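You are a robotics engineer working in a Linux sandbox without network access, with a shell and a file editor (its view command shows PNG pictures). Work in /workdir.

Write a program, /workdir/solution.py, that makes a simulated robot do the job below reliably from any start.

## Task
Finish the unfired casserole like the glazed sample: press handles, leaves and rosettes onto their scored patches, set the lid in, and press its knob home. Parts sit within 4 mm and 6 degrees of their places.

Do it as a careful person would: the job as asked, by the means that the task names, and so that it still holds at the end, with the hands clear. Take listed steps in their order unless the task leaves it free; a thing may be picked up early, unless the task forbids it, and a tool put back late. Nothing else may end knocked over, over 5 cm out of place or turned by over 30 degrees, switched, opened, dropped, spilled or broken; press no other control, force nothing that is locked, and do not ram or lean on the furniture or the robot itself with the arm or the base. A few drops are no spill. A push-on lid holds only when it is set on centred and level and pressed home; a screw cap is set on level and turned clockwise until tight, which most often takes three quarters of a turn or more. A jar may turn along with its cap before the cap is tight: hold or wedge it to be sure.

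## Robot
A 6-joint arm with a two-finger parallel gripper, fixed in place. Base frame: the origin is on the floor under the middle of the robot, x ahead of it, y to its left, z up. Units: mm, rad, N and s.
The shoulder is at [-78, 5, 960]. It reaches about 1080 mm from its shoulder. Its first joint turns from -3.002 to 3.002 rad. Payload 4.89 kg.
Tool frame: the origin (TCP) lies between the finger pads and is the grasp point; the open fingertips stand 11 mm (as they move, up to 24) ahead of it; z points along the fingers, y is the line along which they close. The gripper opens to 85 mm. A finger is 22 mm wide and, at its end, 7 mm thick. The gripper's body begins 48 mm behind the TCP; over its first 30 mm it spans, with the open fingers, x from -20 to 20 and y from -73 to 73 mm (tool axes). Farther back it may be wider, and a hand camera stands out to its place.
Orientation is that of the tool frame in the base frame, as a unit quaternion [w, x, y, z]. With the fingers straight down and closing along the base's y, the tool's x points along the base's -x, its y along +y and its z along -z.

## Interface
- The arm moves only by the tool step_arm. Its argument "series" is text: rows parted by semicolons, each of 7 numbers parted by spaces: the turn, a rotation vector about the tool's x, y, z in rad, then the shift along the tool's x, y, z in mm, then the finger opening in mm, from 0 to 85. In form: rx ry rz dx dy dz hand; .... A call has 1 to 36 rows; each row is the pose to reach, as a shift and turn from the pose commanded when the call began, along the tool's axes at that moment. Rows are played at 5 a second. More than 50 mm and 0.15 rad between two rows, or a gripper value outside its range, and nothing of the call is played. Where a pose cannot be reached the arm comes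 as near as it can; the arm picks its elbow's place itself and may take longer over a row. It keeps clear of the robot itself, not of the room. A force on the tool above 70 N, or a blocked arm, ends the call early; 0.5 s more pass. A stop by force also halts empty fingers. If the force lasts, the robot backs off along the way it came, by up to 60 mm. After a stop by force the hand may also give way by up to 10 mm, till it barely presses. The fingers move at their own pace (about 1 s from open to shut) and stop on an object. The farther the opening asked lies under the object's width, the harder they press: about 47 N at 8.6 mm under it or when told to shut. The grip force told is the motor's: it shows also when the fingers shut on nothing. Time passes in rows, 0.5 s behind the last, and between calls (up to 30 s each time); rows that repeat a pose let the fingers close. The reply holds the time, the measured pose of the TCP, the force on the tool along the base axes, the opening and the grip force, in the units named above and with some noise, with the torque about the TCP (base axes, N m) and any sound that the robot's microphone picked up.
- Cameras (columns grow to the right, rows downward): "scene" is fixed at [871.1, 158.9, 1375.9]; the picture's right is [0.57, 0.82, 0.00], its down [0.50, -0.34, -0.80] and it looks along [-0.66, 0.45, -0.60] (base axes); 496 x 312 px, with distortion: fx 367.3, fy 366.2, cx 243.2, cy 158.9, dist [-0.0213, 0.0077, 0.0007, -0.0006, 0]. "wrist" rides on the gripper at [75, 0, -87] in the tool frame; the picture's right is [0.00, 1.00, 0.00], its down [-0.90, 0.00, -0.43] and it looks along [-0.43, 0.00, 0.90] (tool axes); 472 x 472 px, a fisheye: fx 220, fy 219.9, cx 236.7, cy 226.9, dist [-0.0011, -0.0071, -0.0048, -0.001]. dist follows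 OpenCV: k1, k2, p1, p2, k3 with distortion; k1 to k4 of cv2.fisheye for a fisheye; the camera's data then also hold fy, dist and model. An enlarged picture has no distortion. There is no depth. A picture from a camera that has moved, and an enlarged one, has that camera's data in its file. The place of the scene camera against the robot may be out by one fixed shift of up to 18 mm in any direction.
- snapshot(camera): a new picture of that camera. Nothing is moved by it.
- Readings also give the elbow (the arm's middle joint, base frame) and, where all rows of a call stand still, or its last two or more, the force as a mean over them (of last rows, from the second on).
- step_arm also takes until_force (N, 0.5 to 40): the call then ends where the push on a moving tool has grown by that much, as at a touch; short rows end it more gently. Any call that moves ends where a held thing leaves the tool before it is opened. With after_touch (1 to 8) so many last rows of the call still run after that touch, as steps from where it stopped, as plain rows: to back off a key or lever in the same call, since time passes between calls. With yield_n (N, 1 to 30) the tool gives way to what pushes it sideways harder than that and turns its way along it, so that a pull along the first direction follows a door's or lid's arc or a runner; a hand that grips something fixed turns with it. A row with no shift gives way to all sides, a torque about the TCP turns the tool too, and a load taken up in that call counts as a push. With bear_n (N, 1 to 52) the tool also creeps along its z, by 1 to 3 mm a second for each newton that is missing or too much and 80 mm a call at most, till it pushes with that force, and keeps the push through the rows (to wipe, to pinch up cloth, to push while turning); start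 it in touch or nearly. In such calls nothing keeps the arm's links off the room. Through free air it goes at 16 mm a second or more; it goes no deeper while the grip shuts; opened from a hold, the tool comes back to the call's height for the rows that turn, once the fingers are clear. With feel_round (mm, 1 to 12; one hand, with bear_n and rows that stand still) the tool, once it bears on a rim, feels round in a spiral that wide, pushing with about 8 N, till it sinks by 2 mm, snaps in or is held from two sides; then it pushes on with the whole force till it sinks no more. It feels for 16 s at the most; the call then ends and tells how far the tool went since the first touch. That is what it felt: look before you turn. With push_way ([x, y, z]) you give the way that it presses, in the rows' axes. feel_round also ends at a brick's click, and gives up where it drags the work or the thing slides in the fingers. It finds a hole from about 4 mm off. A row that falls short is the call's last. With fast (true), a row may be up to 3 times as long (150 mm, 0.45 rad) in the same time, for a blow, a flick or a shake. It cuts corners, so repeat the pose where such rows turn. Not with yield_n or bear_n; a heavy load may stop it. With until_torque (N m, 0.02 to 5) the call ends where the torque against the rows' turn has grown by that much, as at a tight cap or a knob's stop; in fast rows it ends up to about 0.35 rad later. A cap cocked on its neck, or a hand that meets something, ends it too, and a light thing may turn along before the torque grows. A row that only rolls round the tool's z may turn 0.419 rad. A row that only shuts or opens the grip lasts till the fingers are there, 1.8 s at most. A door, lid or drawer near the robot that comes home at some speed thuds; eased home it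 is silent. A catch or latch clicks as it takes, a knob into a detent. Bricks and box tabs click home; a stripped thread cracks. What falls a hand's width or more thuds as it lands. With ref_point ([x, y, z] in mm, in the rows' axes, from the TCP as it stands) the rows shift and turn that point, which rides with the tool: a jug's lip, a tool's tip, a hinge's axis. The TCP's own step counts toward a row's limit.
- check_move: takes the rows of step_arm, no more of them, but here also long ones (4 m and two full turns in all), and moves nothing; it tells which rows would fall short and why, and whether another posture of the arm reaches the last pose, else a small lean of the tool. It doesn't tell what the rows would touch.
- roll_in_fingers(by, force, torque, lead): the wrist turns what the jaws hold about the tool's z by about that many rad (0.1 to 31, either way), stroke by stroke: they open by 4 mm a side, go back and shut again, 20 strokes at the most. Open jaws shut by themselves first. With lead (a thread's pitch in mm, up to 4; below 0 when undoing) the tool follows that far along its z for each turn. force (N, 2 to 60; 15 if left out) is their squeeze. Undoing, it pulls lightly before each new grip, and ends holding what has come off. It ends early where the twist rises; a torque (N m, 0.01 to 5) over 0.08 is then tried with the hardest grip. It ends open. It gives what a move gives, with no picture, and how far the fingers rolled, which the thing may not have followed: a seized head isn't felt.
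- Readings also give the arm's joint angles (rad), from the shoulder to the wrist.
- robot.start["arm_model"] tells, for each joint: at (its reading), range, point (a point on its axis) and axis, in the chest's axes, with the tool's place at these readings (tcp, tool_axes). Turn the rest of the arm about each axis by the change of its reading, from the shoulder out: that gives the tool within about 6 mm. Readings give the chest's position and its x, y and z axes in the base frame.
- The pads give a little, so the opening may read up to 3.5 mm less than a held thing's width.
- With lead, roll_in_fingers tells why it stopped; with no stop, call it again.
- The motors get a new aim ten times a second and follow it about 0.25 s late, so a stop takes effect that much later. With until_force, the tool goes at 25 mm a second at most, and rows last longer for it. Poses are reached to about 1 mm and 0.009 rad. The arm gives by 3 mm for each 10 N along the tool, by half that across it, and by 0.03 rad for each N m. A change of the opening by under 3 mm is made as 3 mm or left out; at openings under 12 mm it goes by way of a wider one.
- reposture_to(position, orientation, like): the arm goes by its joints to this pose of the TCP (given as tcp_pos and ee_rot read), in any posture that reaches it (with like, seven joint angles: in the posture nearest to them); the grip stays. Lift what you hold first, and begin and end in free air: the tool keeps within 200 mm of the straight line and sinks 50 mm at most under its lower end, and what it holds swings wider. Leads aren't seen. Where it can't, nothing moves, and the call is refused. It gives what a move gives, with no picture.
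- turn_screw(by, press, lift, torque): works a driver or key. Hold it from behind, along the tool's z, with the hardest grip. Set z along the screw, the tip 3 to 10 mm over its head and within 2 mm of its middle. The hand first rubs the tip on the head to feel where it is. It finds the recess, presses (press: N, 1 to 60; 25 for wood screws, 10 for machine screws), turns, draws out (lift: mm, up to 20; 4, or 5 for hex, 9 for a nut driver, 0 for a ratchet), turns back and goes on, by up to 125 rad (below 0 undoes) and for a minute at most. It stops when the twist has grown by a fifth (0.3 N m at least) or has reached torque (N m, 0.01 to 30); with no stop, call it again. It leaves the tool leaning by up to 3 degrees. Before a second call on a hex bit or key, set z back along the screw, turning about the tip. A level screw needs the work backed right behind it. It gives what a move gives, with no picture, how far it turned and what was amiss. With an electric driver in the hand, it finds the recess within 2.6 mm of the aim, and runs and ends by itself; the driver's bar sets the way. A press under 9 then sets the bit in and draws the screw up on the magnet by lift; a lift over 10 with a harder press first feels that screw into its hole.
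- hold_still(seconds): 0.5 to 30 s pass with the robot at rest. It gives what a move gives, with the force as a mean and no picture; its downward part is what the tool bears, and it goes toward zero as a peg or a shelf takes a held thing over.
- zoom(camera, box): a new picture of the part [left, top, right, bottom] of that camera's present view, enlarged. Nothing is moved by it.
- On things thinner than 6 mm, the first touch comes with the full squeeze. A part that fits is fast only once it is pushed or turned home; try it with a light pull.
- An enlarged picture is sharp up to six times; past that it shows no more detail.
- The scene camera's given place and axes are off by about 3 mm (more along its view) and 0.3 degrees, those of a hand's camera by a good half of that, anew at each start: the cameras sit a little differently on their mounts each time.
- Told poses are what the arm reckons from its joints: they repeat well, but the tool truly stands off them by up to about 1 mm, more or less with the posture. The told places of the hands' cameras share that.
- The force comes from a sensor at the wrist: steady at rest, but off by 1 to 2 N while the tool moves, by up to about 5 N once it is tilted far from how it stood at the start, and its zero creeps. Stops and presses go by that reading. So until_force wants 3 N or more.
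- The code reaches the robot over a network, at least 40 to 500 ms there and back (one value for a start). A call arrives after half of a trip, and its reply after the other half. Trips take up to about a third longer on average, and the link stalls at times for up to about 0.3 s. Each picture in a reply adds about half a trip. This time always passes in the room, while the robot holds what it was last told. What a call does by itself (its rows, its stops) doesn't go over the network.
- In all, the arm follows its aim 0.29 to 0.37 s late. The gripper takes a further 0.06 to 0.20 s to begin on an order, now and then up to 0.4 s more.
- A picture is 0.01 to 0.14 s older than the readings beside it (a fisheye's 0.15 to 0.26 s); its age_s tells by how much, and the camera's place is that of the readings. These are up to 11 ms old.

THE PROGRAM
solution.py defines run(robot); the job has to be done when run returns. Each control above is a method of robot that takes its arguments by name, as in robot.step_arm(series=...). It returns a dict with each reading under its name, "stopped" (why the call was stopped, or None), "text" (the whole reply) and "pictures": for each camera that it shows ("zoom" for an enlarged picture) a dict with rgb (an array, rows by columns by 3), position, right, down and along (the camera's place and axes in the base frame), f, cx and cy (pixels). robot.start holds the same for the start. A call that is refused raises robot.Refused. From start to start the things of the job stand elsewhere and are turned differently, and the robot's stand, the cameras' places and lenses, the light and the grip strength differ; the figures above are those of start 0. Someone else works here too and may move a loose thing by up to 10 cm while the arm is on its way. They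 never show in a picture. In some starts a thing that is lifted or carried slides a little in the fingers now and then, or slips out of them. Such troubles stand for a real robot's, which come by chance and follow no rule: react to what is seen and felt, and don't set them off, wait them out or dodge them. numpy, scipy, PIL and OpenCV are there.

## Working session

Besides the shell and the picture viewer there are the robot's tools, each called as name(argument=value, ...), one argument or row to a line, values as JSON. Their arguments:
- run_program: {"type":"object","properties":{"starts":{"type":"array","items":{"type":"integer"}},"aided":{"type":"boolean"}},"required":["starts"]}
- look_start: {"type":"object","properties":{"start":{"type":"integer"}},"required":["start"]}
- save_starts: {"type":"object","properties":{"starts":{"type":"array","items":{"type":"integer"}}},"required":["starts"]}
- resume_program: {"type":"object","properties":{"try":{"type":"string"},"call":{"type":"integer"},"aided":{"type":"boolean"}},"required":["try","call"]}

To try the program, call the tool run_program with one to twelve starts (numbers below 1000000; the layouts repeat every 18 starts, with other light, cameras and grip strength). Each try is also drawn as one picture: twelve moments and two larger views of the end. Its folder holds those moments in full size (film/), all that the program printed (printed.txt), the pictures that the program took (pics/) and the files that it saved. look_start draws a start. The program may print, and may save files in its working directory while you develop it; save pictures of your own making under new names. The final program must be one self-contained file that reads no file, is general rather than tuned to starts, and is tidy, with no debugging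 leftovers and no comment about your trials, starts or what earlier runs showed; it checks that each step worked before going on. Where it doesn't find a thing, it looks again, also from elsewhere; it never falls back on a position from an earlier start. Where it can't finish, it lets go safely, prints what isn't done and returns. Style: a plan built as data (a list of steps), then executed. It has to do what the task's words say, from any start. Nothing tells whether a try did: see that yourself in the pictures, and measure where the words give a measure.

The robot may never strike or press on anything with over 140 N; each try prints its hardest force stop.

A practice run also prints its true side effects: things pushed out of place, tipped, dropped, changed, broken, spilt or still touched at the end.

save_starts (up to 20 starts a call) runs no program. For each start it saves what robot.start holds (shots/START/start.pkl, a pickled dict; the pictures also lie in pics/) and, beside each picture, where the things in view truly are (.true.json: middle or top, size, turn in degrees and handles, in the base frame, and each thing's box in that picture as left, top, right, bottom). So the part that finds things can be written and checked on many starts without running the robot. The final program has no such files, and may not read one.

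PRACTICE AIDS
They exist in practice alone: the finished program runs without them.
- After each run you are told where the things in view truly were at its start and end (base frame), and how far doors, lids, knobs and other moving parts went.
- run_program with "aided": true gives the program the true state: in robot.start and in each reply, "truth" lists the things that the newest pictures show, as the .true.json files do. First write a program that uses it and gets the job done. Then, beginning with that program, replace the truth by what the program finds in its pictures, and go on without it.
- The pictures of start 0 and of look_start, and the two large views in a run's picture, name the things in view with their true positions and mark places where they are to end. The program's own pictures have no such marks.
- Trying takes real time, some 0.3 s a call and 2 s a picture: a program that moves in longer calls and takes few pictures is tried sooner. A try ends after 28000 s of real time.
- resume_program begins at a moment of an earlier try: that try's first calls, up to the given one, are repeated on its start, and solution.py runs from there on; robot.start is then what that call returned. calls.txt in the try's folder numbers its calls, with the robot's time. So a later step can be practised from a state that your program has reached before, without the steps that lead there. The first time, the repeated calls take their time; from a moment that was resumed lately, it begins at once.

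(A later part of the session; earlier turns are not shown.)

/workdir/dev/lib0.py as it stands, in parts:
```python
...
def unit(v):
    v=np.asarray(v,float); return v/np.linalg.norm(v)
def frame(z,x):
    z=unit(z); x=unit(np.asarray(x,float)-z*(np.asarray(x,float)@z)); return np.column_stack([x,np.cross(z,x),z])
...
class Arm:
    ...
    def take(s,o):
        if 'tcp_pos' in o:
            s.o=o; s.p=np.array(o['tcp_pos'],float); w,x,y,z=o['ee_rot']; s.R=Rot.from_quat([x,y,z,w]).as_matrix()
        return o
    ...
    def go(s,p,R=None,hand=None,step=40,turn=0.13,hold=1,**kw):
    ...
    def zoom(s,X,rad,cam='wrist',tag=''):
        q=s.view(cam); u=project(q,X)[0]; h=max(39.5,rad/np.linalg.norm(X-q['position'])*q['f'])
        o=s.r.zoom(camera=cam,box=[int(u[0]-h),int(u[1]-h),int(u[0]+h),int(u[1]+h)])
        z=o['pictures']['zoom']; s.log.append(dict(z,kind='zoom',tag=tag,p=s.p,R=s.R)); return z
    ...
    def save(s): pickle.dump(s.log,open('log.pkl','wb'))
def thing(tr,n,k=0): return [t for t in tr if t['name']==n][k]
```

```bash
cd /workdir; cat > dev/e5.py <<'EOF'
E=lambda az: np.array([np.cos(np.radians(az)),np.sin(np.radians(az)),0])
Zu=np.array([0,0,1.])
def extra(o): return ' | '.join(l for l in o['text'].split('\n') if not l.startswith(('chest','elbow','joint','ee_rot','t:','tcp','force','mean','wrist','grip','finger','stopped in')))[:150]
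def run(robot):
    a=Arm(robot); tr=robot.start['truth']
    c=np.array(thing(tr,'unfired casserole')['centre'],float); c[2]=0
    def tru(name):
        o=robot.snapshot(camera='scene')
        for t in o['truth']:
            if t['name'] in (name,'unfired casserole') and t['centre'][2]>790: print('    TRUE',{k:v for k,v in t.items() if k not in('box','name','size')})
            if t['name']=='unfired casserole': c[:2]=t['centre'][:2]
    def still(n,hand,**kw):
        o=a.take(robot.step_arm(series=';'.join([f'0 0 0 0 0 0 {hand}']*n),**kw)); return o
    for name,k,az,h,w,xaz,F in (('clay leaf',0,279,27.5,17,180,8),('loop handle',0,315,38,12,180,10)):
        print('=====',name,az)
        t=thing(tr,name,k); P=np.array(t['centre'],float); P[2]=765+h
        R=frame(-Zu,E(t['yaw']+xaz))
        a.go([*a.p[:2],960]); a.go([*P[:2],960],R,hand=w+20); a.go(P+[0,0,30]); a.go(P,step=10)
        a.hand=0; still(6,a.hand)
        a.go(P+[0,0,30],step=15)
        n=unit(E(az)+Zu); Q=c+E(az)*87.6+Zu*833
        tg=E(az+90); tg=tg*np.sign(tg@R[:,0])
        R2=frame(-n,tg); dn=R2.T@unit(E(az)-Zu); print('downslope',dn)
        a.go([*P[:2],900]); a.go(Q+n*(h+50),R2); a.go(Q+n*(h+6),step=20)
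        o=still(6,a.hand); f0=np.array(o['mean force'])
        def rep(tag,o):
            f=np.array(o.get('mean force',o['force']))-f0
            print(tag,'t',o['t'],'pos',np.round(R2.T@(a.p-Q-n*h),1),'F',np.round(R2.T@f,1),'hv',np.round([f@E(az),f[2]],1),o['grip_width'],o['finger_force'],extra(o))
        tru(name)
        o=a.go(Q+n*(h-3),step=0.5,until_force=2); rep('touch',o)
        d=np.array([0,0,1.])+0.25*dn
        def mv(v): return a.take(robot.step_arm(series=';'.join([f'0 0 0 {v[0]} {v[1]} {v[2]} {a.hand}']*4)))
        for i in range(F): rep('push',mv(d*1.0))
        tru(name)
        for i in range(F+6):
            rep('pull',mv(-d*1.0 if i<F-2 else [0,0,-1]))
        tru(name)
        a.hand=w+8; rep('open',still(5,a.hand))
        a.go(Q+n*(h+50),step=15); a.zoom(Q,40,tag='after'); tru(name)
    a.save()
EOF
cat dev/lib0.py dev/e5.py > solution.py
```

```text
(no output)
```

run_program(
  starts=[8],
  aided=true,
)

```text
start 8: the program ran to its end; ended at 135 s after 84 calls; force stops 0; side effects: cas handle0 is still touched; picture: runs/008_start8/film.png
truly, at the start (base frame, mm): loop handle middle [489.0, 575.0, 780.0], turned 44.0 degrees; loop handle middle [545.0, 518.0, 780.0], turned 44.0 degrees; clay leaf middle [432.0, 519.0, 769.0], turned -46.0 degrees; clay leaf middle [488.0, 462.0, 769.0], turned -46.0 degrees; clay rosette middle [375.0, 463.0, 769.0], turned -46.0 degrees; clay rosette middle [431.0, 406.0, 769.0], turned -46.0 degrees; knobless lid middle [152.0, 845.0, 757.0], turned -50.0 degrees; clay knob middle [105.0, 686.0, 754.0], turned -137.0 degrees; slate slab middle [460.0, 491.0, 752.0], turned -46.0 degrees; unfired casserole middle [315.0, 675.0, 803.0], turned -45.0 degrees
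truly, at the end (base frame, mm): loop handle middle [415.0, 581.0, 872.0], turned 45.0 degrees; loop handle middle [545.0, 518.0, 780.0], turned 44.0 degrees; clay leaf middle [338.0, 563.0, 744.0], turned -151.0 degrees; clay leaf middle [488.0, 462.0, 769.0], turned -46.0 degrees; clay rosette middle [375.0, 463.0, 769.0], turned -46.0 degrees; clay rosette middle [431.0, 406.0, 769.0], turned -46.0 degrees; knobless lid middle [152.0, 845.0, 757.0], turned -50.0 degrees; clay knob middle [105.0, 686.0, 754.0], turned -137.0 degrees; slate slab middle [460.0, 491.0, 752.0], turned -46.0 degrees; unfired casserole middle [317.0, 681.0, 803.0], turned -45.0 degrees; red tape gun middle [633.0, 342.0, 769.0], turned 55.0 degrees; glazed sample middle [456.0, 986.0, 929.0], turned -45.0 degrees; sample plinth middle [456.0, 986.0, 795.0], turned -45.0 degrees
11.3 37.9 
push t 96.0 pos [-0.2 -0.3  2.7] F [-0.8  2.3 -6.3] hv [2.8 6.1] 11.3 37.8 
push t 97.7 pos [-0.4 -0.1  3.6] F [ 1.3  1.9 -7.1] hv [3.6 6.4] 11.3 37.4 
push t 99.3 pos [-0.5 -0.9  4. ] F [ 0.3  3.1 -6.8] hv [2.6 7. ] 10.8 37.9 
push t 100.9 pos [-0.4 -0.9  5.4] F [ 0.9  2.  -7.7] hv [4.  6.8] 10.8 38.2 
push t 102.6 pos [-0.4 -0.9  6.3] F [-1.5  2.4 -7.5] hv [3.6 7. ] 10.8 37.4 
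push t 104.2 pos [-0.4 -0.9  7.6] F [ 0.6  2.4 -8.2] hv [4.1 7.5] 10.8 37.6 
    TRUE {'centre': [386.0, 611.0, 843.0], 'yaw': 45.0, 'tilt': 46, 'foot_top_z': [825.0, 860.0]}
    TRUE {'centre': [316.0, 681.0, 803.0], 'yaw': -45.0, 'tilt': 0, 'foot_top_z': [740.0, 866.0]}
pull t 106.1 pos [-0.1 -2.1  8. ] F [-0.2  1.7 -3. ] hv [0.9 3.4] 10.8 37.9 
pull t 107.8 pos [-0.2 -2.2  8. ] F [ 0.3  0.2 -0.3] hv [0.1 0.4] 10.8 38.1 
pull t 109.4 pos [-0.2 -1.4  7.2] F [-0.   0.3  0.4] hv [-0.5 -0. ] 10.8 38.1 
pull t 111.0 pos [ 0.1 -1.7  5.9] F [-0.2  0.3  0.7] hv [-0.7 -0.3] 10.8 37.5 
pull t 112.6 pos [ 0.  -0.9  5.4] F [0.1 0.4 0.2] hv [-0.4  0.1] 10.8 38.4 
pull t 114.2 pos [-0.4 -0.6  4.1] F [-0.   1.1  0.2] hv [-0.9  0.6] 10.8 37.7 
pull t 115.8 pos [ 0.6 -0.2  3. ] F [-0.1  0.6  0.7] hv [-0.9 -0. ] 10.8 38.1 
pull t 117.5 pos [ 0.3 -0.4  1.4] F [0.  0.9 0.9] hv [-1.3 -0. ] 10.8 38.1 
pull t 119.1 pos [ 0.4 -0.5  1.5] F [0.1 0.9 1. ] hv [-1.3 -0. ] 10.8 37.8 
pull t 120.7 pos [-0.3 -0.3  0.2] F [-0.2  0.4  1.1] hv [-1.1 -0.5] 10.8 37.9 
pull t 122.3 pos [ 0.1 -0.4 -1.5] F [ 0.2 -0.1  1. ] hv [-0.6 -0.8] 10.8 37.0 
pull t 123.9 pos [-0.3 -0.5 -2.2] F [ 0.  -0.2  0.9] hv [-0.5 -0.8] 10.8 37.9 
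pull t 125.5 pos [-0.3  0.2 -2.9] F [ 0.3 -0.1  0.8] hv [-0.5 -0.7] 10.8 38.1 
pull t 127.2 pos [ 0.2 -0.7 -3.5] F [ 0.  -0.2  0.2] hv [-0.  -0.3] 10.8 37.8 
pull t 128.8 pos [-0.3 -0.5 -5.2] F [ 0.3 -0.2  0.6] hv [-0.3 -0.6] 10.8 37.9 
pull t 130.4 pos [-0.2  0.  -5.7] F [ 0.4 -0.1  0.4] hv [-0.2 -0.4] 10.8 38.1 
    TRUE {'centre': [392.0, 604.0, 853.0], 'yaw': 45.0, 'tilt': 46, 'foot_top_z': [836.0, 871.0]}
    TRUE {'centre': [317.0, 681.0, 803.0], 'yaw': -45.0, 'tilt': 0, 'foot_top_z': [740.0, 866.0]}
open t 132.9 pos [-0.2 -0.  -5.6] F [ 0.4 -0.1  0.4] hv [-0.3 -0.4] 19.7 0.1 
go [421.9 575.1 895.2] err [ 0.1 -1.  -0. ] rot [ 0.02 -0.14  0.06] F [-1.4, -0.2, -1.4] w 19.7 0.2 stop None []
    TRUE {'centre': [415.0, 581.0, 872.0], 'yaw': 45.0, 'tilt': 29, 'foot_top_z': [854.0, 891.0]}
    TRUE {'centre': [317.0, 681.0, 803.0], 'yaw': -45.0, 'tilt': 0, 'foot_top_z': [740.0, 866.0]}
```

```bash
cd /workdir; grep -v "^go" $(ls -d runs/*_start8 | tail -1)/printed.txt | cut -c1-170 | head -52
```

```text
===== clay leaf 279
downslope [-3.71533817e-17 -1.00000000e+00 -1.21168839e-16]
    TRUE {'centre': [329.0, 581.0, 839.0], 'yaw': 9.0, 'tilt': 45, 'foot_top_z': [830.0, 848.0]}
    TRUE {'centre': [315.0, 675.0, 803.0], 'yaw': -45.0, 'tilt': 0, 'foot_top_z': [740.0, 866.0]}
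touch t 24.0 pos [-0.1 -0.  -0.1] F [ 0.2 -0.2 -0.6] hv [0.5 0.3] 16.8 37.5 
push t 25.8 pos [-0.6 -0.1  0.2] F [ 0.9 -0.9 -3.2] hv [2.9 1.7] 16.8 38.0 
push t 27.4 pos [-0.4 -0.2  0.4] F [-0.5 -1.8 -4.3] hv [4.4 1.8] 16.8 37.3 
push t 29.0 pos [-0.2 -0.3  1. ] F [-0.5 -0.4 -6. ] hv [4.5 3.9] 16.8 37.8 
push t 30.7 pos [-0.2 -0.4  1.4] F [-0.5 -0.2 -6.1] hv [4.4 4.2] 16.8 37.5 
push t 32.3 pos [-0.5 -0.1  2.1] F [ 0.6  0.3 -9.3] hv [6.3 6.8] 16.8 38.0 
push t 33.9 pos [-0.5 -0.4  2.5] F [-0.2  3.  -9.2] hv [4.4 8.6] 16.8 37.6 
push t 35.5 pos [-0.7 -0.1  3.3] F [ -0.8   1.  -11.4] hv [7.3 8.8] 16.8 37.8 
push t 37.1 pos [ 0.3 -1.6  6.6] F [ 1.  -0.6 -6. ] hv [4.7 3.8] 16.8 37.5 
    TRUE {'centre': [328.0, 587.0, 832.0], 'yaw': 9.0, 'tilt': 46, 'foot_top_z': [823.0, 841.0]}
    TRUE {'centre': [315.0, 678.0, 802.0], 'yaw': -45.0, 'tilt': 1, 'foot_top_z': [738.0, 867.0]}
pull t 39.0 pos [ 0.3 -1.6  6.6] F [ 0.4 -0.2 -1.2] hv [1.  0.7] 16.8 37.9 
pull t 40.6 pos [ 0.3 -1.6  6.4] F [ 0.6 -0.1 -0.1] hv [0.2 0. ] 16.8 38.0 
pull t 42.2 pos [ 0.3 -0.8  5.8] F [-0.   0.   0.1] hv [-0.1 -0.1] 16.8 37.2 
pull t 43.9 pos [-0.3 -0.9  3.9] F [0.3 0.  0.9] hv [-0.7 -0.7] 16.8 37.5 
pull t 45.5 pos [-0.3 -0.4  3.2] F [-0.3  0.   0.7] hv [-0.5 -0.4] 16.8 37.9 
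pull t 47.1 pos [ 0.1 -0.1  1.9] F [-0.1 -0.4  1.3] hv [-0.6 -1.2] 16.8 38.1 
pull t 48.7 pos [-0.3 -0.1  1.2] F [ 0.1 -0.5  1.2] hv [-0.4 -1.2] 16.8 37.4 
pull t 50.3 pos [ 0.   0.2 -0. ] F [ 0.3 -0.8  1.1] hv [-0.2 -1.4] 16.8 37.8 
pull t 51.9 pos [ 0.   0.2 -0. ] F [ 0.2 -0.8  1.1] hv [-0.2 -1.4] 16.8 37.4 
pull t 53.5 pos [-0.4 -0.2 -1.6] F [ 0.2 -0.3  0.9] hv [-0.5 -0.8] 16.8 37.8 
pull t 55.2 pos [ 0.2 -0.2 -3. ] F [ 0.4 -0.1  0.7] hv [-0.5 -0.6] 16.8 37.9 
pull t 56.8 pos [ 0.2 -0.2 -3. ] F [ 0.4 -0.1  0.8] hv [-0.5 -0.6] 16.8 37.7 
pull t 58.4 pos [-0.2 -0.5 -4.5] F [ 0.3 -0.2  0.7] hv [-0.3 -0.6] 16.8 38.1 
pull t 60.0 pos [ 0.3 -0.4 -6. ] F [ 0.4 -0.4  0.6] hv [-0.1 -0.7] 16.8 37.9 
    TRUE {'centre': [329.0, 579.0, 842.0], 'yaw': 9.0, 'tilt': 45, 'foot_top_z': [833.0, 851.0]}
    TRUE {'centre': [316.0, 681.0, 803.0], 'yaw': -45.0, 'tilt': 0, 'foot_top_z': [740.0, 866.0]}
open t 62.3 pos [ 0.3 -0.4 -6. ] F [ 0.4 -0.3  0.6] hv [-0.2 -0.7] 25.7 0.1 
    TRUE {'centre': [316.0, 681.0, 803.0], 'yaw': -45.0, 'tilt': 0, 'foot_top_z': [740.0, 866.0]}
===== loop handle 315
downslope [ 4.59869434e-17 -1.00000000e+00 -1.01465364e-17]
    TRUE {'centre': [389.0, 608.0, 847.0], 'yaw': 45.0, 'tilt': 45, 'foot_top_z': [830.0, 865.0]}
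    TRUE {'centre': [316.0, 681.0, 803.0], 'yaw': -45.0, 'tilt': 0, 'foot_top_z': [740.0, 866.0]}
touch t 88.0 pos [-0.  -0.  -0.1] F [ 0.6  0.2 -0.2] hv [-0.   0.2] 11.3 37.8 
push t 89.6 pos [-0.  -0.7 -0. ] F [ 0.3  0.9 -1.7] hv [0.6 1.8] 11.3 37.6 
push t 91.2 pos [-0.3 -0.6  0.2] F [ 1.7 -0.2 -3.9] hv [2.9 2.6] 11.3 37.5 
push t 92.8 pos [-0.  -0.5  0.8] F [-1.   0.7 -5.7] hv [3.5 4.6] 11.3 38.0 
push t 94.4 pos [-0.4 -0.3  1.7] F [ 0.9  0.4 -5.8] hv [3.8 4.4] 11.3 37.9 
push t 96.0 pos [-0.2 -0.3  2.7] F [-0.8  2.3 -6.3] hv [2.8 6.1] 11.3 37.8 
push t 97.7 pos [-0.4 -0.1  3.6] F [ 1.3  1.9 -7.1] hv [3.6 6.4] 11.3 37.4 
push t 99.3 pos [-0.5 -0.9  4. ] F [ 0.3  3.1 -6.8] hv [2.6 7. ] 10.8 37.9 
push t 100.9 pos [-0.4 -0.9  5.4] F [ 0.9  2.  -7.7] hv [4.  6.8] 10.8 38.2 
push t 102.6 pos [-0.4 -0.9  6.3] F [-1.5  2.4 -7.5] hv [3.6 7. ] 10.8 37.4 
push t 104.2 pos [-0.4 -0.9  7.6] F [ 0.6  2.4 -8.2] hv [4.1 7.5] 10.8 37.6 
    TRUE {'centre': [386.0, 611.0, 843.0], 'yaw': 45.0, 'tilt': 46, 'foot_top_z': [825.0, 860.0]}
    TRUE {'centre': [316.0, 681.0, 803.0], 'yaw': -45.0, 'tilt': 0, 'foot_top_z': [740.0, 866.0]}
pull t 106.1 pos [-0.1 -2.1  8. ] F [-0.2  1.7 -3. ] hv [0.9 3.4] 10.8 37.9 
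pull t 107.8 pos [-0.2 -2.2  8. ] F [ 0.3  0.2 -0.3] hv [0.1 0.4] 10.8 38.1 
```

```bash
cd /workdir; cat > dev/e6.py <<'EOF'
E=lambda az: np.array([np.cos(np.radians(az)),np.sin(np.radians(az)),0])
Zu=np.array([0,0,1.])
def extra(o): return ' | '.join(l for l in o['text'].split('\n') if not l.startswith(('chest','elbow','joint','ee_rot','t:','tcp','force','mean','wrist','grip','finger','stopped in')))[:150]
def run(robot):
    a=Arm(robot); tr=robot.start['truth']
    c=np.array(thing(tr,'unfired casserole')['centre'],float); c[2]=0
    def tru(name):
        o=robot.snapshot(camera='scene')
        for t in o['truth']:
            if t['name']=='unfired casserole': c[:2]=t['centre'][:2]
        for t in o['truth']:
            d=np.array(t['centre'])-c
            if np.hypot(*d[:2])<135: print('    TRUE',t['name'],t['centre'],t['yaw'],t['tilt'],'r',np.hypot(*d[:2]).round(1),'az',np.degrees(np.arctan2(d[1],d[0])).round(1)%360)
    def still(n,hand,**kw):
        o=a.take(robot.step_arm(series=';'.join([f'0 0 0 0 0 0 {hand}']*n),**kw)); return o
    for name,k,az,h,w,xaz,F in (('loop handle',0,315,38,12,180,2),('clay leaf',0,279,27.5,17,180,1),('clay leaf',1,171,27.5,17,180,3),('clay rosette',0,243,27.,24,180,2),('clay rosette',1,207,27.,24,180,4)):
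        print('=====',name,az)
        t=thing(tr,name,k); P=np.array(t['centre'],float); P[2]=765+h
        R=frame(-Zu,E(t['yaw']+xaz))
        a.go([*a.p[:2],930]); a.go([*P[:2],930],R,hand=w+20); a.go(P+[0,0,30]); a.go(P,step=10)
        a.hand=0; still(6,a.hand)
        a.go(P+[0,0,30],step=15)
        n=unit(E(az)+Zu); Q=c+E(az)*87.6+Zu*833
        tg=E(az+90); tg=tg*np.sign(tg@R[:,0])
        R2=frame(-n,tg)
        if 'ros' in name: R2=frame(-n,-Zu)
        dn=R2.T@unit(E(az)-Zu)
        a.go([*P[:2],930]); a.go(Q+n*(h+90),R2); a.go(Q+n*(h+6),step=20)
        o=still(6,a.hand); f0=np.array(o['mean force'])
        def rep(tag,o):
            f=np.array(o.get('mean force',o['force']))-f0
            print(tag,'t',o['t'],'pos',np.round(R2.T@(a.p-Q-n*h),1),'F',np.round(R2.T@f,1),'hv',np.round([f@E(az),f[2]],1),o['grip_width'],o['finger_force'],extra(o))
        o=a.go(Q+n*(h-3),step=0.5,until_force=2); rep('touch',o)
        d=np.array([0,0,1.])+0.25*dn
        def mv(v,n=4): return a.take(robot.step_arm(series=';'.join([f'0 0 0 {v[0]} {v[1]} {v[2]} {a.hand}']*n)))
        rep('push',mv(d*F,4))
        a.hand=w+10; rep('open',still(5,a.hand))
        a.go(Q+n*(h+90),step=15); a.zoom(Q,40,tag='after'); tru(name)
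    robot.hold_still(seconds=20); tru('')
    a.save()
EOF
cat dev/lib0.py dev/e6.py > solution.py
```

```text
(no output)
```

run_program(
  starts=[8],
  aided=true,
)

```text
start 8: the program ran to its end; ended at 177 s after 82 calls; force stops 0; side effects: cas leaf0 on the floor; picture: runs/009_start8/film.png
truly, at the start (base frame, mm): loop handle middle [489.0, 575.0, 780.0], turned 44.0 degrees; loop handle middle [545.0, 518.0, 780.0], turned 44.0 degrees; clay leaf middle [432.0, 519.0, 769.0], turned -46.0 degrees; clay leaf middle [488.0, 462.0, 769.0], turned -46.0 degrees; clay rosette middle [375.0, 463.0, 769.0], turned -46.0 degrees; clay rosette middle [431.0, 406.0, 769.0], turned -46.0 degrees; knobless lid middle [152.0, 845.0, 757.0], turned -50.0 degrees; clay knob middle [105.0, 686.0, 754.0], turned -137.0 degrees; slate slab middle [460.0, 491.0, 752.0], turned -46.0 degrees; unfired casserole middle [315.0, 675.0, 803.0], turned -45.0 degrees
truly, at the end (base frame, mm): loop handle middle [492.0, 529.0, 780.0], turned 47.0 degrees; loop handle middle [545.0, 518.0, 780.0], turned 44.0 degrees; clay leaf middle [198.0, 694.0, 748.0], turned -106.0 degrees; clay rosette middle [268.0, 598.0, 754.0], turned 79.0 degrees; clay rosette middle [234.0, 634.0, 836.0], turned 27.0 degrees; knobless lid middle [152.0, 845.0, 757.0], turned -50.0 degrees; clay knob middle [105.0, 686.0, 754.0], turned -137.0 degrees; unfired casserole middle [314.0, 675.0, 803.0], turned -45.0 degrees; white witness cone middle [-38.0, 839.0, 774.0], turned -45.0 degrees; slate slab middle [460.0, 491.0, 752.0], turned -46.0 degrees; pink witness cone middle [-13.0, 864.0, 774.0], turned -45.0 degrees; dark cone rack middle [-14.0, 863.0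, 748.0], turned 45.0 degrees; yellow witness cone middle [13.0, 890.0, 774.0], turned -45.0 degrees
truly, parts that move: brown carton left wall turns from 90 (shut) to 0 (open) degrees: 2 at the start, 2 to 2 on the way, 2 at the end; brown carton left top flap turns from 90 (shut) to 0 (open) degrees: 0 at the start, 0 to 0 on the way, 0 at the end; brown carton left bottom flap turns from 90 (shut) to 0 (open) degrees: 0 at the start, 0 to 0 on the way, 0 at the end
  0.1 -0.3] hv [-0.1  0.6] 24.0 37.3 
push t 118.2 pos [ 0.5 -0.  -0.4] F [ 0.2  1.7 -4. ] hv [3.  2.6] 24.0 38.1 
open t 120.9 pos [ 0.5 -0.1 -0.4] F [-0.5  0.2 -0.1] hv [-0.3  0.4] 34.3 0.0 
go [237.7 523.2 915.7] err [ 0.8  1.5 -1.7] rot [0. 0. 0.] F [0.8, -0.2, 1.7] w 34.3 0.0 stop None []
    TRUE clay leaf [198.0, 694.0, 748.0] -106.0 90 r 118.5 az 170.8
    TRUE clay rosette [268.0, 598.0, 754.0] 79.0 0 r 90.2 az 238.6
    TRUE unfired casserole [315.0, 675.0, 803.0] -45.0 0 r 0.0 az 0.0
===== clay rosette 207
go [238.5 524.7 930. ] err [ 0.  -0.6  0.2] rot [0. 0. 0.] F [0.7, -0.6, 2.3] w 34.3 0.1 stop None []
go [431. 406. 930.] err [-0.8 -0.5  0. ] rot [-0.02  0.26  0.16] F [0.5, 0.3, -0.5] w 44.4 0.1 stop None []
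go [431. 406. 822.] err [ 0.5 -0.1 -0.7] rot [ 0.06 -0.15  0.  ] F [-0.3, 0.5, -0.1] w 44.4 0.0 stop None []
go [431. 406. 792.] err [0.  0.2 0.5] rot [0. 0. 0.] F [0.0, 0.2, -0.3] w 44.4 0.1 stop None []
go [431. 406. 822.] err [-0.4  0.2 -0.3] rot [0. 0. 0.] F [0.4, 0.5, -1.1] w 24.0 37.8 stop None []
go [431. 406. 930.] err [ 0.2 -0.4  0.3] rot [0. 0. 0.] F [0.0, 0.0, -0.7] w 24.0 38.1 stop None []
go [163.2 597.7 915.7] err [-0.1 -0.2 -0. ] rot [-0.1   0.13  0.02] F [1.0, -0.7, 2.0] w 24.0 37.9 stop None []
go [216.2 624.6 856.3] err [ 0.5 -0.  -0.2] rot [-0.06 -0.04  0.15] F [0.8, -0.2, 1.5] w 24.0 38.0 stop None []
go [221.8 627.5 850. ] err [-2.4 -1.   2.8] rot [-0.09 -0.17  0.01] F [0.1, -1.5, 1.4] w 24.0 37.0 stop stopped in row 13: the force on the tool changed by as much as was asked; the commanded pose now lies on the row's line, as far along as the tool got []
touch t 148.8 pos [-0.1  0.2 -0.9] F [ 1.1 -0.7 -0.7] hv [ 1.2 -0.3] 24.0 37.0 
push t 150.5 pos [ 0.1  0.2 -1.1] F [-0.7 -1.7 -8.3] hv [5.4 6.4] 24.0 38.0 
open t 153.1 pos [-0.1  0.4 -1.1] F [-0.2 -0.4 -1. ] hv [0.6 0.8] 34.3 0.0 
go [163.2 597.7 915.7] err [ 2.1  1.  -3.4] rot [0. 0. 0.] F [1.2, -0.1, 1.7] w 34.3 0.0 stop None []
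    TRUE clay leaf [198.0, 694.0, 748.0] -106.0 90 r 117.5 az 170.7
    TRUE clay rosette [268.0, 598.0, 754.0] 79.0 0 r 89.7 az 239.1
    TRUE clay rosette [234.0, 634.0, 836.0] 27.0 46 r 89.9 az 207.1
    TRUE unfired casserole [314.0, 675.0, 803.0] -45.0 0 r 0.0 az 0.0
    TRUE clay leaf [198.0, 694.0, 748.0] -106.0 90 r 117.5 az 170.7
    TRUE clay rosette [268.0, 598.0, 754.0] 79.0 0 r 89.7 az 239.1
    TRUE clay rosette [234.0, 634.0, 836.0] 27.0 46 r 89.9 az 207.1
    TRUE unfired casserole [314.0, 675.0, 803.0] -45.0 0 r 0.0 az 0.0
```

```bash
cd /workdir; grep -v "^go" $(ls -d runs/*_start8 | tail -1)/printed.txt | cut -c1-170 | head -52
```

```text
===== loop handle 315
touch t 24.2 pos [ 0.6 -0.3  2.6] F [-0.4 -0.1 -0.6] hv [0.5 0.3] 0.0 30.3 
push t 25.8 pos [-0.1 -0.7  5.2] F [-0.3 -0.1 -0.1] hv [0.1 0. ] 0.0 30.8 
open t 28.1 pos [-0.1 -0.7  5.2] F [-0.3 -0.1 -0.1] hv [0.1 0. ] 22.1 0.0 
    TRUE unfired casserole [315.0, 675.0, 803.0] -45.0 0 r 0.0 az 0.0
===== clay leaf 279
touch t 55.9 pos [ 0.4 -0.4  0.1] F [-0.1  0.2 -0.1] hv [-0.1  0.2] 16.8 38.2 
push t 57.5 pos [ 0.4 -1.   0.1] F [ 0.1  0.3 -1.9] hv [1.1 1.6] 16.8 37.2 
open t 59.7 pos [-0.2 -0.2  0.9] F [-0.4  0.1 -0.3] hv [0.2 0.3] 26.9 0.0 
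    TRUE unfired casserole [315.0, 675.0, 803.0] -45.0 0 r 0.0 az 0.0
===== clay leaf 171
touch t 85.6 pos [ 0.6  0.1 -1.2] F [ 1.2 -0.7 -0.2] hv [ 0.6 -0.4] 16.8 37.7 
push t 87.2 pos [ 0.7 -1.1 -0.3] F [ 0.5  0.4 -5. ] hv [3.2 3.8] 16.8 37.5 
open t 89.9 pos [ 0.6 -1.2 -0.2] F [ 0.9 -0.   0.1] hv [-0.  -0.1] 26.9 0.1 
    TRUE clay leaf [198.0, 694.0, 748.0] -106.0 90 r 118.5 az 170.8
    TRUE unfired casserole [315.0, 675.0, 803.0] -45.0 0 r 0.0 az 0.0
===== clay rosette 243
touch t 116.6 pos [ 0.5  0.3 -0.5] F [-0.5  0.1 -0.3] hv [-0.1  0.6] 24.0 37.3 
push t 118.2 pos [ 0.5 -0.  -0.4] F [ 0.2  1.7 -4. ] hv [3.  2.6] 24.0 38.1 
open t 120.9 pos [ 0.5 -0.1 -0.4] F [-0.5  0.2 -0.1] hv [-0.3  0.4] 34.3 0.0 
    TRUE clay leaf [198.0, 694.0, 748.0] -106.0 90 r 118.5 az 170.8
    TRUE clay rosette [268.0, 598.0, 754.0] 79.0 0 r 90.2 az 238.6
    TRUE unfired casserole [315.0, 675.0, 803.0] -45.0 0 r 0.0 az 0.0
===== clay rosette 207
touch t 148.8 pos [-0.1  0.2 -0.9] F [ 1.1 -0.7 -0.7] hv [ 1.2 -0.3] 24.0 37.0 
push t 150.5 pos [ 0.1  0.2 -1.1] F [-0.7 -1.7 -8.3] hv [5.4 6.4] 24.0 38.0 
open t 153.1 pos [-0.1  0.4 -1.1] F [-0.2 -0.4 -1. ] hv [0.6 0.8] 34.3 0.0 
    TRUE clay leaf [198.0, 694.0, 748.0] -106.0 90 r 117.5 az 170.7
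    TRUE clay rosette [268.0, 598.0, 754.0] 79.0 0 r 89.7 az 239.1
    TRUE clay rosette [234.0, 634.0, 836.0] 27.0 46 r 89.9 az 207.1
    TRUE unfired casserole [314.0, 675.0, 803.0] -45.0 0 r 0.0 az 0.0
    TRUE clay leaf [198.0, 694.0, 748.0] -106.0 90 r 117.5 az 170.7
    TRUE clay rosette [268.0, 598.0, 754.0] 79.0 0 r 89.7 az 239.1
    TRUE clay rosette [234.0, 634.0, 836.0] 27.0 46 r 89.9 az 207.1
    TRUE unfired casserole [314.0, 675.0, 803.0] -45.0 0 r 0.0 az 0.0
```

```bash
cd /workdir; grep -n "" runs/008_start8/calls.txt | sed -n '1,14p;40,54p' | cut -d: -f2 | tr '\n' ';'; cat > dev/e7.py <<'EOF'
E=lambda az: np.array([np.cos(np.radians(az)),np.sin(np.radians(az)),0])
Zu=np.array([0,0,1.])
def extra(o): return ' | '.join(l for l in o['text'].split('\n') if not l.startswith(('chest','elbow','joint','ee_rot','t:','tcp','force','mean','wrist','grip','finger','stopped in')))[:150]
def run(robot):
    a=Arm(robot); a.hand=0
    c=np.array([316,681,0.]); az=315; h=38; w=12
    def tru():
        o=robot.snapshot(camera='scene')
        for t in o['truth']:
            d=np.array(t['centre'])-c
            if np.hypot(*d[:2])<135: print('    TRUE',t['name'],t['centre'],t['yaw'],t['tilt'])
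    n=-a.R[:,2]; R2=a.R.copy(); Q=c+E(az)*87.6+Zu*833; dn=R2.T@unit(E(az)-Zu)
    def mv(v,n=4): return a.take(robot.step_arm(series=';'.join([f'0 0 0 {v[0]} {v[1]} {v[2]} {a.hand}']*n)))
    f0=np.array(mv([0,0,0],5)['mean force'])
    def rep(tag,o):
        f=np.array(o.get('mean force',o['force']))-f0
        print(tag,'t',o['t'],'pos',np.round(R2.T@(a.p-Q-n*h),1),'F',np.round(R2.T@f,1),'hv',np.round([f@E(az),f[2]],1),o['grip_width'],extra(o))
        return f@n
    d=np.array([0,0,1.])+0.3*dn
    for D in (4,6,8,10):
        o=a.go(Q+n*(h-10),R2,step=0.5,until_force=2); rep('touch',o)
        rep(f'push {D}',mv(d*D,2))
        rep('back',mv(-d*(D-2),2)); 
        for i in range(5):
            if rep('  pull',mv([0,0,-1],3))<-2.5: print('STUCK'); tru(); break
        else:
            tru(); continue
        for i in range(12): rep('  pull',mv([0,0,-1],3))
        tru()
        return
EOF
cat dev/lib0.py dev/e7.py > solution.py
```

```text
1 1.8 s step_arm;2 4.2 s step_arm;3 6.1 s step_arm;4 7.9 s step_arm;5 10.5 s step_arm;6 11.9 s step_arm;7 13.4 s step_arm;8 16.4 s step_arm;9 18.0 s step_arm;10 20.0 s step_arm;11 20.2 s snapshot;12 24.0 s step_arm;13 25.8 s step_arm;14 27.4 s step_arm;40 64.5 s snapshot;41 66.0 s step_arm;42 68.7 s step_arm;43 70.5 s step_arm;44 72.3 s step_arm;45 74.9 s step_arm;46 76.3 s step_arm;47 77.7 s step_arm;48 80.2 s step_arm;49 81.8 s step_arm;50 83.8 s step_arm;51 84.0 s snapshot;52 88.0 s step_arm;53 89.6 s step_arm;54 91.2 s step_arm;
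```

resume_program(
  try="runs/008_start8",
  call=50,
  aided=true,
)

```text
start 8: the program ran to its end; ended at 138 s after 37 calls; force stops 0; side effects: cas handle0 is still touched; picture: runs/010_start8/film.png
truly, at the start (base frame, mm): loop handle middle [489.0, 575.0, 780.0], turned 44.0 degrees; loop handle middle [545.0, 518.0, 780.0], turned 44.0 degrees; clay leaf middle [432.0, 519.0, 769.0], turned -46.0 degrees; clay leaf middle [488.0, 462.0, 769.0], turned -46.0 degrees; clay rosette middle [375.0, 463.0, 769.0], turned -46.0 degrees; clay rosette middle [431.0, 406.0, 769.0], turned -46.0 degrees; knobless lid middle [152.0, 845.0, 757.0], turned -50.0 degrees; clay knob middle [105.0, 686.0, 754.0], turned -137.0 degrees; slate slab middle [460.0, 491.0, 752.0], turned -46.0 degrees; unfired casserole middle [315.0, 675.0, 803.0], turned -45.0 degrees
truly, at the end (base frame, mm): loop handle middle [388.0, 607.0, 846.0], turned 45.0 degrees; loop handle middle [545.0, 518.0, 780.0], turned 44.0 degrees; clay leaf middle [338.0, 563.0, 744.0], turned -151.0 degrees; clay leaf middle [488.0, 462.0, 769.0], turned -46.0 degrees; clay rosette middle [375.0, 463.0, 769.0], turned -46.0 degrees; clay rosette middle [431.0, 406.0, 769.0], turned -46.0 degrees; knobless lid middle [152.0, 845.0, 757.0], turned -50.0 degrees; clay knob middle [105.0, 686.0, 754.0], turned -137.0 degrees; unfired casserole middle [317.0, 679.0, 803.0], turned -45.0 degrees; slate slab middle [460.0, 491.0, 752.0], turned -46.0 degrees; red tape gun middle [633.0, 342.0, 769.0], turned 55.0 degrees; glazed sample middle [456.0, 986.0, 929.0], turned -45.0 degrees; sample plinth middle [456.0, 986.0, 795.0], turned -45.0 degrees
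0.   0.4] 11.3 
  pull t 107.4 pos [-0.4 -1.7  0.7] F [ 0.2 -0.2  0.1] hv [ 0.1 -0.2] 11.3 
  pull t 108.8 pos [ 0.5 -1.2 -0.5] F [-0.2  0.1 -0. ] hv [-0.1  0.1] 11.3 
  pull t 110.2 pos [ 0.1 -1.2 -1.5] F [-0.3 -0.1  0.4] hv [-0.2 -0.4] 11.3 
  pull t 111.6 pos [-0.2 -1.  -3.1] F [ 0.1 -0.2  0.9] hv [-0.5 -0.8] 11.3 
    TRUE loop handle [389.0, 609.0, 846.0] 45.0 46
    TRUE clay leaf [338.0, 563.0, 744.0] -151.0 0
    TRUE unfired casserole [316.0, 680.0, 803.0] -45.0 0
go [391.9 605.  852.8] err [ 4.3 -4.7  5.5] rot [-0.02 -0.04  0.1 ] F [-0.6, -0.2, -0.3] w 11.3 37.5 stop stopped in row 10: the force on the tool changed by as much as was asked; the commanded pose now lies on the row's line, as far along as the tool got []
touch t 114.6 pos [ 0.3 -0.6  1.6] F [0.1 0.2 0.7] hv [-0.6 -0.4] 11.3 
push 8 t 115.8 pos [ 0.3 -4.1  8.1] F [ 0.3  0.1 -4.4] hv [3.  3.2] 10.8 
back t 117.0 pos [ 1.1 -1.3  3.8] F [0.1 0.5 1. ] hv [-1.  -0.4] 10.8 
  pull t 118.4 pos [ 0.4 -1.3  2.4] F [0.2 0.2 0.7] hv [-0.6 -0.3] 10.8 
  pull t 119.8 pos [ 0.  -2.1  1.9] F [0.5 0.1 0.4] hv [-0.4 -0.2] 10.8 
  pull t 121.3 pos [ 0.  -1.4  1. ] F [0.6 0.4 0.6] hv [-0.7 -0.1] 10.8 
  pull t 122.7 pos [ 0.7 -1.6 -0.6] F [0.8 0.3 0.4] hv [-0.5 -0.1] 10.8 
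  pull t 124.1 pos [-0.1 -1.5 -2. ] F [ 0.5 -0.1  0.1] hv [-0.  -0.1] 10.8 
    TRUE loop handle [390.0, 606.0, 848.0] 45.0 45
    TRUE clay leaf [338.0, 563.0, 744.0] -151.0 0
    TRUE unfired casserole [316.0, 680.0, 803.0] -45.0 0
go [391.9 605.  852.8] err [ 2.3 -3.2  2.4] rot [ 0.02 -0.14  0.06] F [-0.2, -0.5, 0.3] w 10.8 37.5 stop stopped in row 18: the force on the tool changed by as much as was asked; the commanded pose now lies on the row's line, as far along as the tool got []
touch t 128.6 pos [ 0.7 -1.1  5.5] F [ 0.   0.2 -0.1] hv [-0.1  0.2] 10.8 
push 10 t 129.8 pos [ 0.6 -1.2  6.4] F [  4.8   8.4 -18.5] hv [ 7.1 19. ] 10.8 
back t 131.1 pos [ 0.4 -1.3  7.2] F [ 1.9  0.2 -2.2] hv [1.4 1.6] 10.8 
  pull t 132.5 pos [ 0.1 -2.4  6.6] F [0.2 0.5 0.2] hv [-0.5  0.2] 10.8 
  pull t 133.9 pos [ 0.1 -1.4  5.9] F [-0.1  0.4  0.4] hv [-0.5  0. ] 10.8 
  pull t 135.3 pos [ 0.6 -1.5  4.3] F [-0.4  0.6  0.6] hv [-0.9  0. ] 10.8 
  pull t 136.7 pos [ 0.7 -1.5  4.2] F [-0.4  0.6  0.7] hv [-0.9 -0. ] 10.8 
  pull t 138.2 pos [ 0.1 -1.4  2.7] F [-0.2  0.7  0.6] hv [-0.9  0.1] 10.8 
    TRUE loop handle [388.0, 607.0, 846.0] 45.0 46
    TRUE clay leaf [338.0, 563.0, 744.0] -151.0 0
    TRUE unfired casserole [317.0, 679.0, 803.0] -45.0 0
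```

```bash
cd /workdir; grep -v "^go" $(ls -d runs/* | tail -1)/printed.txt | cut -c1-170 | head -52
```

```text
touch t 89.5 pos [ 0.  0. -0.] F [0.1 0.4 0. ] hv [-0.3  0.2] 11.3 
push 4 t 90.7 pos [-0.1  0.   0.1] F [ 2.6  1.6 -8. ] hv [4.5 6.8] 11.3 
back t 91.9 pos [-0.1  0.   0.3] F [-0.6  2.1 -4.1] hv [1.4 4.4] 11.3 
  pull t 93.3 pos [ 0.1 -0.4  0.3] F [-0.1  0.7 -1.8] hv [0.7 1.7] 11.3 
  pull t 94.8 pos [ 0.2 -0.6  0.4] F [-0.4 -0.  -0.2] hv [0.1 0.1] 11.3 
  pull t 96.2 pos [ 0.4 -0.6 -0.9] F [-0.4  0.4  0.6] hv [-0.7 -0.1] 11.3 
  pull t 97.6 pos [-0.1 -0.7 -2.4] F [0.1 0.2 0.3] hv [-0.4 -0.1] 11.3 
  pull t 99.0 pos [-0.1  0.2 -2.9] F [0.3 0.3 0.3] hv [-0.4  0. ] 11.3 
    TRUE loop handle [387.0, 610.0, 846.0] 45.0 46
    TRUE clay leaf [338.0, 563.0, 744.0] -151.0 0
    TRUE unfired casserole [316.0, 681.0, 803.0] -45.0 0
touch t 102.0 pos [0.  0.2 0.2] F [ 0.2  0.8 -0.2] hv [-0.4  0.8] 11.3 
push 6 t 103.2 pos [-0.2 -0.5  0.8] F [  3.3   7.3 -11.5] hv [ 3.  13.2] 11.3 
back t 104.4 pos [-0.2 -0.8  1.3] F [-0.7  0.7 -2.3] hv [1.1 2.2] 11.3 
  pull t 105.9 pos [ 0.3 -0.9  1.3] F [ 0.1  0.3 -0.3] hv [-0.   0.4] 11.3 
  pull t 107.4 pos [-0.4 -1.7  0.7] F [ 0.2 -0.2  0.1] hv [ 0.1 -0.2] 11.3 
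  pull t 108.8 pos [ 0.5 -1.2 -0.5] F [-0.2  0.1 -0. ] hv [-0.1  0.1] 11.3 
  pull t 110.2 pos [ 0.1 -1.2 -1.5] F [-0.3 -0.1  0.4] hv [-0.2 -0.4] 11.3 
  pull t 111.6 pos [-0.2 -1.  -3.1] F [ 0.1 -0.2  0.9] hv [-0.5 -0.8] 11.3 
    TRUE loop handle [389.0, 609.0, 846.0] 45.0 46
    TRUE clay leaf [338.0, 563.0, 744.0] -151.0 0
    TRUE unfired casserole [316.0, 680.0, 803.0] -45.0 0
touch t 114.6 pos [ 0.3 -0.6  1.6] F [0.1 0.2 0.7] hv [-0.6 -0.4] 11.3 
push 8 t 115.8 pos [ 0.3 -4.1  8.1] F [ 0.3  0.1 -4.4] hv [3.  3.2] 10.8 
back t 117.0 pos [ 1.1 -1.3  3.8] F [0.1 0.5 1. ] hv [-1.  -0.4] 10.8 
  pull t 118.4 pos [ 0.4 -1.3  2.4] F [0.2 0.2 0.7] hv [-0.6 -0.3] 10.8 
  pull t 119.8 pos [ 0.  -2.1  1.9] F [0.5 0.1 0.4] hv [-0.4 -0.2] 10.8 
  pull t 121.3 pos [ 0.  -1.4  1. ] F [0.6 0.4 0.6] hv [-0.7 -0.1] 10.8 
  pull t 122.7 pos [ 0.7 -1.6 -0.6] F [0.8 0.3 0.4] hv [-0.5 -0.1] 10.8 
  pull t 124.1 pos [-0.1 -1.5 -2. ] F [ 0.5 -0.1  0.1] hv [-0.  -0.1] 10.8 
    TRUE loop handle [390.0, 606.0, 848.0] 45.0 45
    TRUE clay leaf [338.0, 563.0, 744.0] -151.0 0
    TRUE unfired casserole [316.0, 680.0, 803.0] -45.0 0
touch t 128.6 pos [ 0.7 -1.1  5.5] F [ 0.   0.2 -0.1] hv [-0.1  0.2] 10.8 
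push 10 t 129.8 pos [ 0.6 -1.2  6.4] F [  4.8   8.4 -18.5] hv [ 7.1 19. ] 10.8 
back t 131.1 pos [ 0.4 -1.3  7.2] F [ 1.9  0.2 -2.2] hv [1.4 1.6] 10.8 
  pull t 132.5 pos [ 0.1 -2.4  6.6] F [0.2 0.5 0.2] hv [-0.5  0.2] 10.8 
  pull t 133.9 pos [ 0.1 -1.4  5.9] F [-0.1  0.4  0.4] hv [-0.5  0. ] 10.8 
  pull t 135.3 pos [ 0.6 -1.5  4.3] F [-0.4  0.6  0.6] hv [-0.9  0. ] 10.8 
  pull t 136.7 pos [ 0.7 -1.5  4.2] F [-0.4  0.6  0.7] hv [-0.9 -0. ] 10.8 
  pull t 138.2 pos [ 0.1 -1.4  2.7] F [-0.2  0.7  0.6] hv [-0.9  0.1] 10.8 
    TRUE loop handle [388.0, 607.0, 846.0] 45.0 46
    TRUE clay leaf [338.0, 563.0, 744.0] -151.0 0
    TRUE unfired casserole [317.0, 679.0, 803.0] -45.0 0
```

```bash
cd /workdir; tail -9 runs/009_start8/calls.txt; cat > dev/common.py <<'EOF'
E=lambda az: np.array([np.cos(np.radians(az)),np.sin(np.radians(az)),0])
Zu=np.array([0,0,1.])
def extra(o): return ' | '.join(l for l in o['text'].split('\n') if not l.startswith(('chest','elbow','joint','ee_rot','t:','tcp','force','mean','wrist','grip','finger','stopped in')))[:150]
class X:
    def __init__(s,robot,c,az,h):
        s.r=robot; s.a=Arm(robot); s.c=np.array([*c,0.]); s.set(az,h); s.f0=np.zeros(3)
    def set(s,az,h,R=None):
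        s.az=az; s.h=h; s.n=unit(E(az)+Zu); s.R=s.a.R.copy() if R is None else R; s.Q=s.c+E(az)*87.6+Zu*833; s.dn=s.R.T@unit(E(az)-Zu)
    def tru(s):
        o=s.r.snapshot(camera='scene')
        for t in o['truth']:
            if t['name']=='unfired casserole': s.c[:2]=t['centre'][:2]
        for t in o['truth']:
            d=np.array(t['centre'])-s.c
            if np.hypot(*d[:2])<135 and t['centre'][2]>790: print('    TRUE',t['name'],t['centre'],t['yaw'],t['tilt'],'r',np.hypot(*d[:2]).round(1),'az',(np.degrees(np.arctan2(d[1],d[0]))%360).round(1))
    def mv(s,v,n=4,**kw): return s.a.take(s.r.step_arm(series=';'.join([f'0 0 0 {v[0]} {v[1]} {v[2]} {s.a.hand}']*n),**kw))
    def zero(s): s.f0=np.array(s.mv([0,0,0],5)['mean force'])
    def rep(s,tag,o):
        f=np.array(o.get('mean force',o['force']))-s.f0
        print(tag,'t',o['t'],'pos',np.round(s.R.T@(s.a.p-s.Q-s.n*s.h),1),'F',np.round(s.R.T@f,1),'hv',np.round([f@E(s.az),f[2]],1),o['grip_width'],extra(o))
        return f@s.n
EOF
cat > dev/e8.py <<'EOF'
def run(robot):
    x=X(robot,(315,675),207,27); x.a.hand=0; x.f0=np.array([0.9,-0.2,1.6])
    x.rep('held',x.mv([0,0,0],3))
    for i in range(14): x.rep('pull',x.mv([0,0,-1],3))
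    x.tru()
EOF
cat dev/lib0.py dev/common.py dev/e8.py > solution.py
```

```text
74 145.5 s step_arm
75 148.8 s step_arm
76 150.5 s step_arm
77 153.1 s step_arm
78 155.3 s step_arm
79 155.5 s zoom
80 155.8 s snapshot
81 176.5 s hold_still
82 176.7 s snapshot
```

resume_program(
  try="runs/009_start8",
  call=76,
  aided=true,
)

```text
start 8: the program ran to its end; ended at 172 s after 16 calls; force stops 0; side effects: cas leaf0 on the floor; cas rosette1 is still touched; picture: runs/011_start8/film.png
truly, at the start (base frame, mm): loop handle middle [489.0, 575.0, 780.0], turned 44.0 degrees; loop handle middle [545.0, 518.0, 780.0], turned 44.0 degrees; clay leaf middle [432.0, 519.0, 769.0], turned -46.0 degrees; clay leaf middle [488.0, 462.0, 769.0], turned -46.0 degrees; clay rosette middle [375.0, 463.0, 769.0], turned -46.0 degrees; clay rosette middle [431.0, 406.0, 769.0], turned -46.0 degrees; knobless lid middle [152.0, 845.0, 757.0], turned -50.0 degrees; clay knob middle [105.0, 686.0, 754.0], turned -137.0 degrees; slate slab middle [460.0, 491.0, 752.0], turned -46.0 degrees; unfired casserole middle [315.0, 675.0, 803.0], turned -45.0 degrees
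truly, at the end (base frame, mm): loop handle middle [492.0, 529.0, 780.0], turned 47.0 degrees; loop handle middle [545.0, 518.0, 780.0], turned 44.0 degrees; clay leaf middle [198.0, 694.0, 748.0], turned -106.0 degrees; clay rosette middle [267.0, 598.0, 754.0], turned 79.0 degrees; clay rosette middle [227.0, 630.0, 842.0], turned 28.0 degrees; knobless lid middle [152.0, 845.0, 757.0], turned -50.0 degrees; clay knob middle [105.0, 686.0, 754.0], turned -137.0 degrees; unfired casserole middle [312.0, 675.0, 803.0], turned -44.0 degrees; slate slab middle [460.0, 491.0, 752.0], turned -46.0 degrees; pink witness cone middle [-13.0, 864.0, 774.0], turned -45.0 degrees; white witness cone middle [-38.0, 839.0, 774.0], turned -45.0 degrees; yellow witness cone middle [13.0, 890.0, 774.0], turned -45.0 degrees; dark cone rack middle [-14.0, 863.0, 748.0], turned 45.0 degrees; little red pot middle [87.0, 1030.0, 769.0], turned -45.0 degrees; glazed sample middle [456.0, 986.0, 929.0], turned -45.0 degrees; sample plinth middle [456.0, 986.0, 795.0], turned -45.0 degrees
truly, parts that move: brown carton left wall turns from 90 (shut) to 0 (open) degrees: 2 at the start, 2 to 2 on the way, 2 at the end; brown carton left top flap turns from 90 (shut) to 0 (open) degrees: 0 at the start, 0 to 0 on the way, 0 at the end; brown carton left bottom flap turns from 90 (shut) to 0 (open) degrees: 0 at the start, 0 to 0 on the way, 0 at the end; brown carton front bottom flap turns from 90 (shut) to 0 (open) degrees: 0 at the start, 0 to 0 on the way, 0 at the end
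held t 151.9 pos [-0.7  0.5 -0.5] F [ -0.1  -1.  -10.1] hv [7.1 7.2] 24.0 
pull t 153.3 pos [-0.2  0.4 -0.9] F [-2.5  0.2 -7.9] hv [3.9 7.3] 24.0 
pull t 154.7 pos [ 0.4  0.7 -1.4] F [ 0.4 -1.4 -7.7] hv [5.7 5.2] 24.0 
pull t 156.1 pos [ 0.7  0.6 -1.7] F [ 0.4  1.  -4.8] hv [3.7 3.1] 24.0 
pull t 157.6 pos [ 1.2  0.4 -2.2] F [ 1.7  0.4 -6.2] hv [5.5 3.2] 24.0 
pull t 159.0 pos [ 1.4  0.2 -2.4] F [ 1.8  1.4 -2.8] hv [3.3 0.7] 24.0 
pull t 160.4 pos [ 0.7  0.3 -3.4] F [-0.1 -0.5 -0.7] hv [0.4 0.6] 24.0 
pull t 161.8 pos [ 0.7  0.3 -3.4] F [-0.1 -0.4 -0.7] hv [0.4 0.6] 24.0 
pull t 163.2 pos [ 0.9  0.1 -4.8] F [ 0.  -0.4 -0.1] hv [0.1 0.1] 24.0 
pull t 164.7 pos [ 0.2  0.2 -5.6] F [ 0.1 -0.3 -0.1] hv [0.2 0. ] 24.0 
pull t 166.1 pos [ 0.7  0.2 -7.3] F [ 0.3 -0.3  0. ] hv [ 0.2 -0.2] 24.0 
pull t 167.5 pos [ 0.7  0.2 -7.3] F [ 0.3 -0.3  0.3] hv [ 0.  -0.4] 24.0 
pull t 168.9 pos [ 1.   0.2 -9.1] F [ 0.3 -0.2 -0.3] hv [ 0.4 -0. ] 24.0 
pull t 170.3 pos [ 0.2  0.2 -9.8] F [ 0.1 -0.1 -0.1] hv [0.1 0. ] 24.0 
pull t 171.7 pos [  1.2   0.2 -10.8] F [ 0.1 -0.5  0.4] hv [-0.2 -0.3] 24.0 
    TRUE clay rosette [227.0, 630.0, 842.0] 28.0 46 r 96.2 az 207.9
    TRUE unfired casserole [312.0, 675.0, 803.0] -44.0 0 r 0.0 az 0.0
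```

```bash
cd /workdir; cat > dev/e9.py <<'EOF'
def run(robot):
    x=X(robot,(316,681),315,38); a=x.a; a.hand=0; x.zero()
    x.rep('touch',a.go(x.Q+x.n*(x.h-10),x.R,step=0.5,until_force=2))
    d=np.array([0,0,1.])+0.15*x.dn
    x.rep('push',x.mv(d*5,4))
    a.hand=26; x.rep('open',x.mv([0,0,0],5))
    a.go(x.Q+x.n*(x.h+40),step=10); x.tru()
EOF
cat dev/lib0.py dev/common.py dev/e9.py > solution.py
```

```text
(no output)
```

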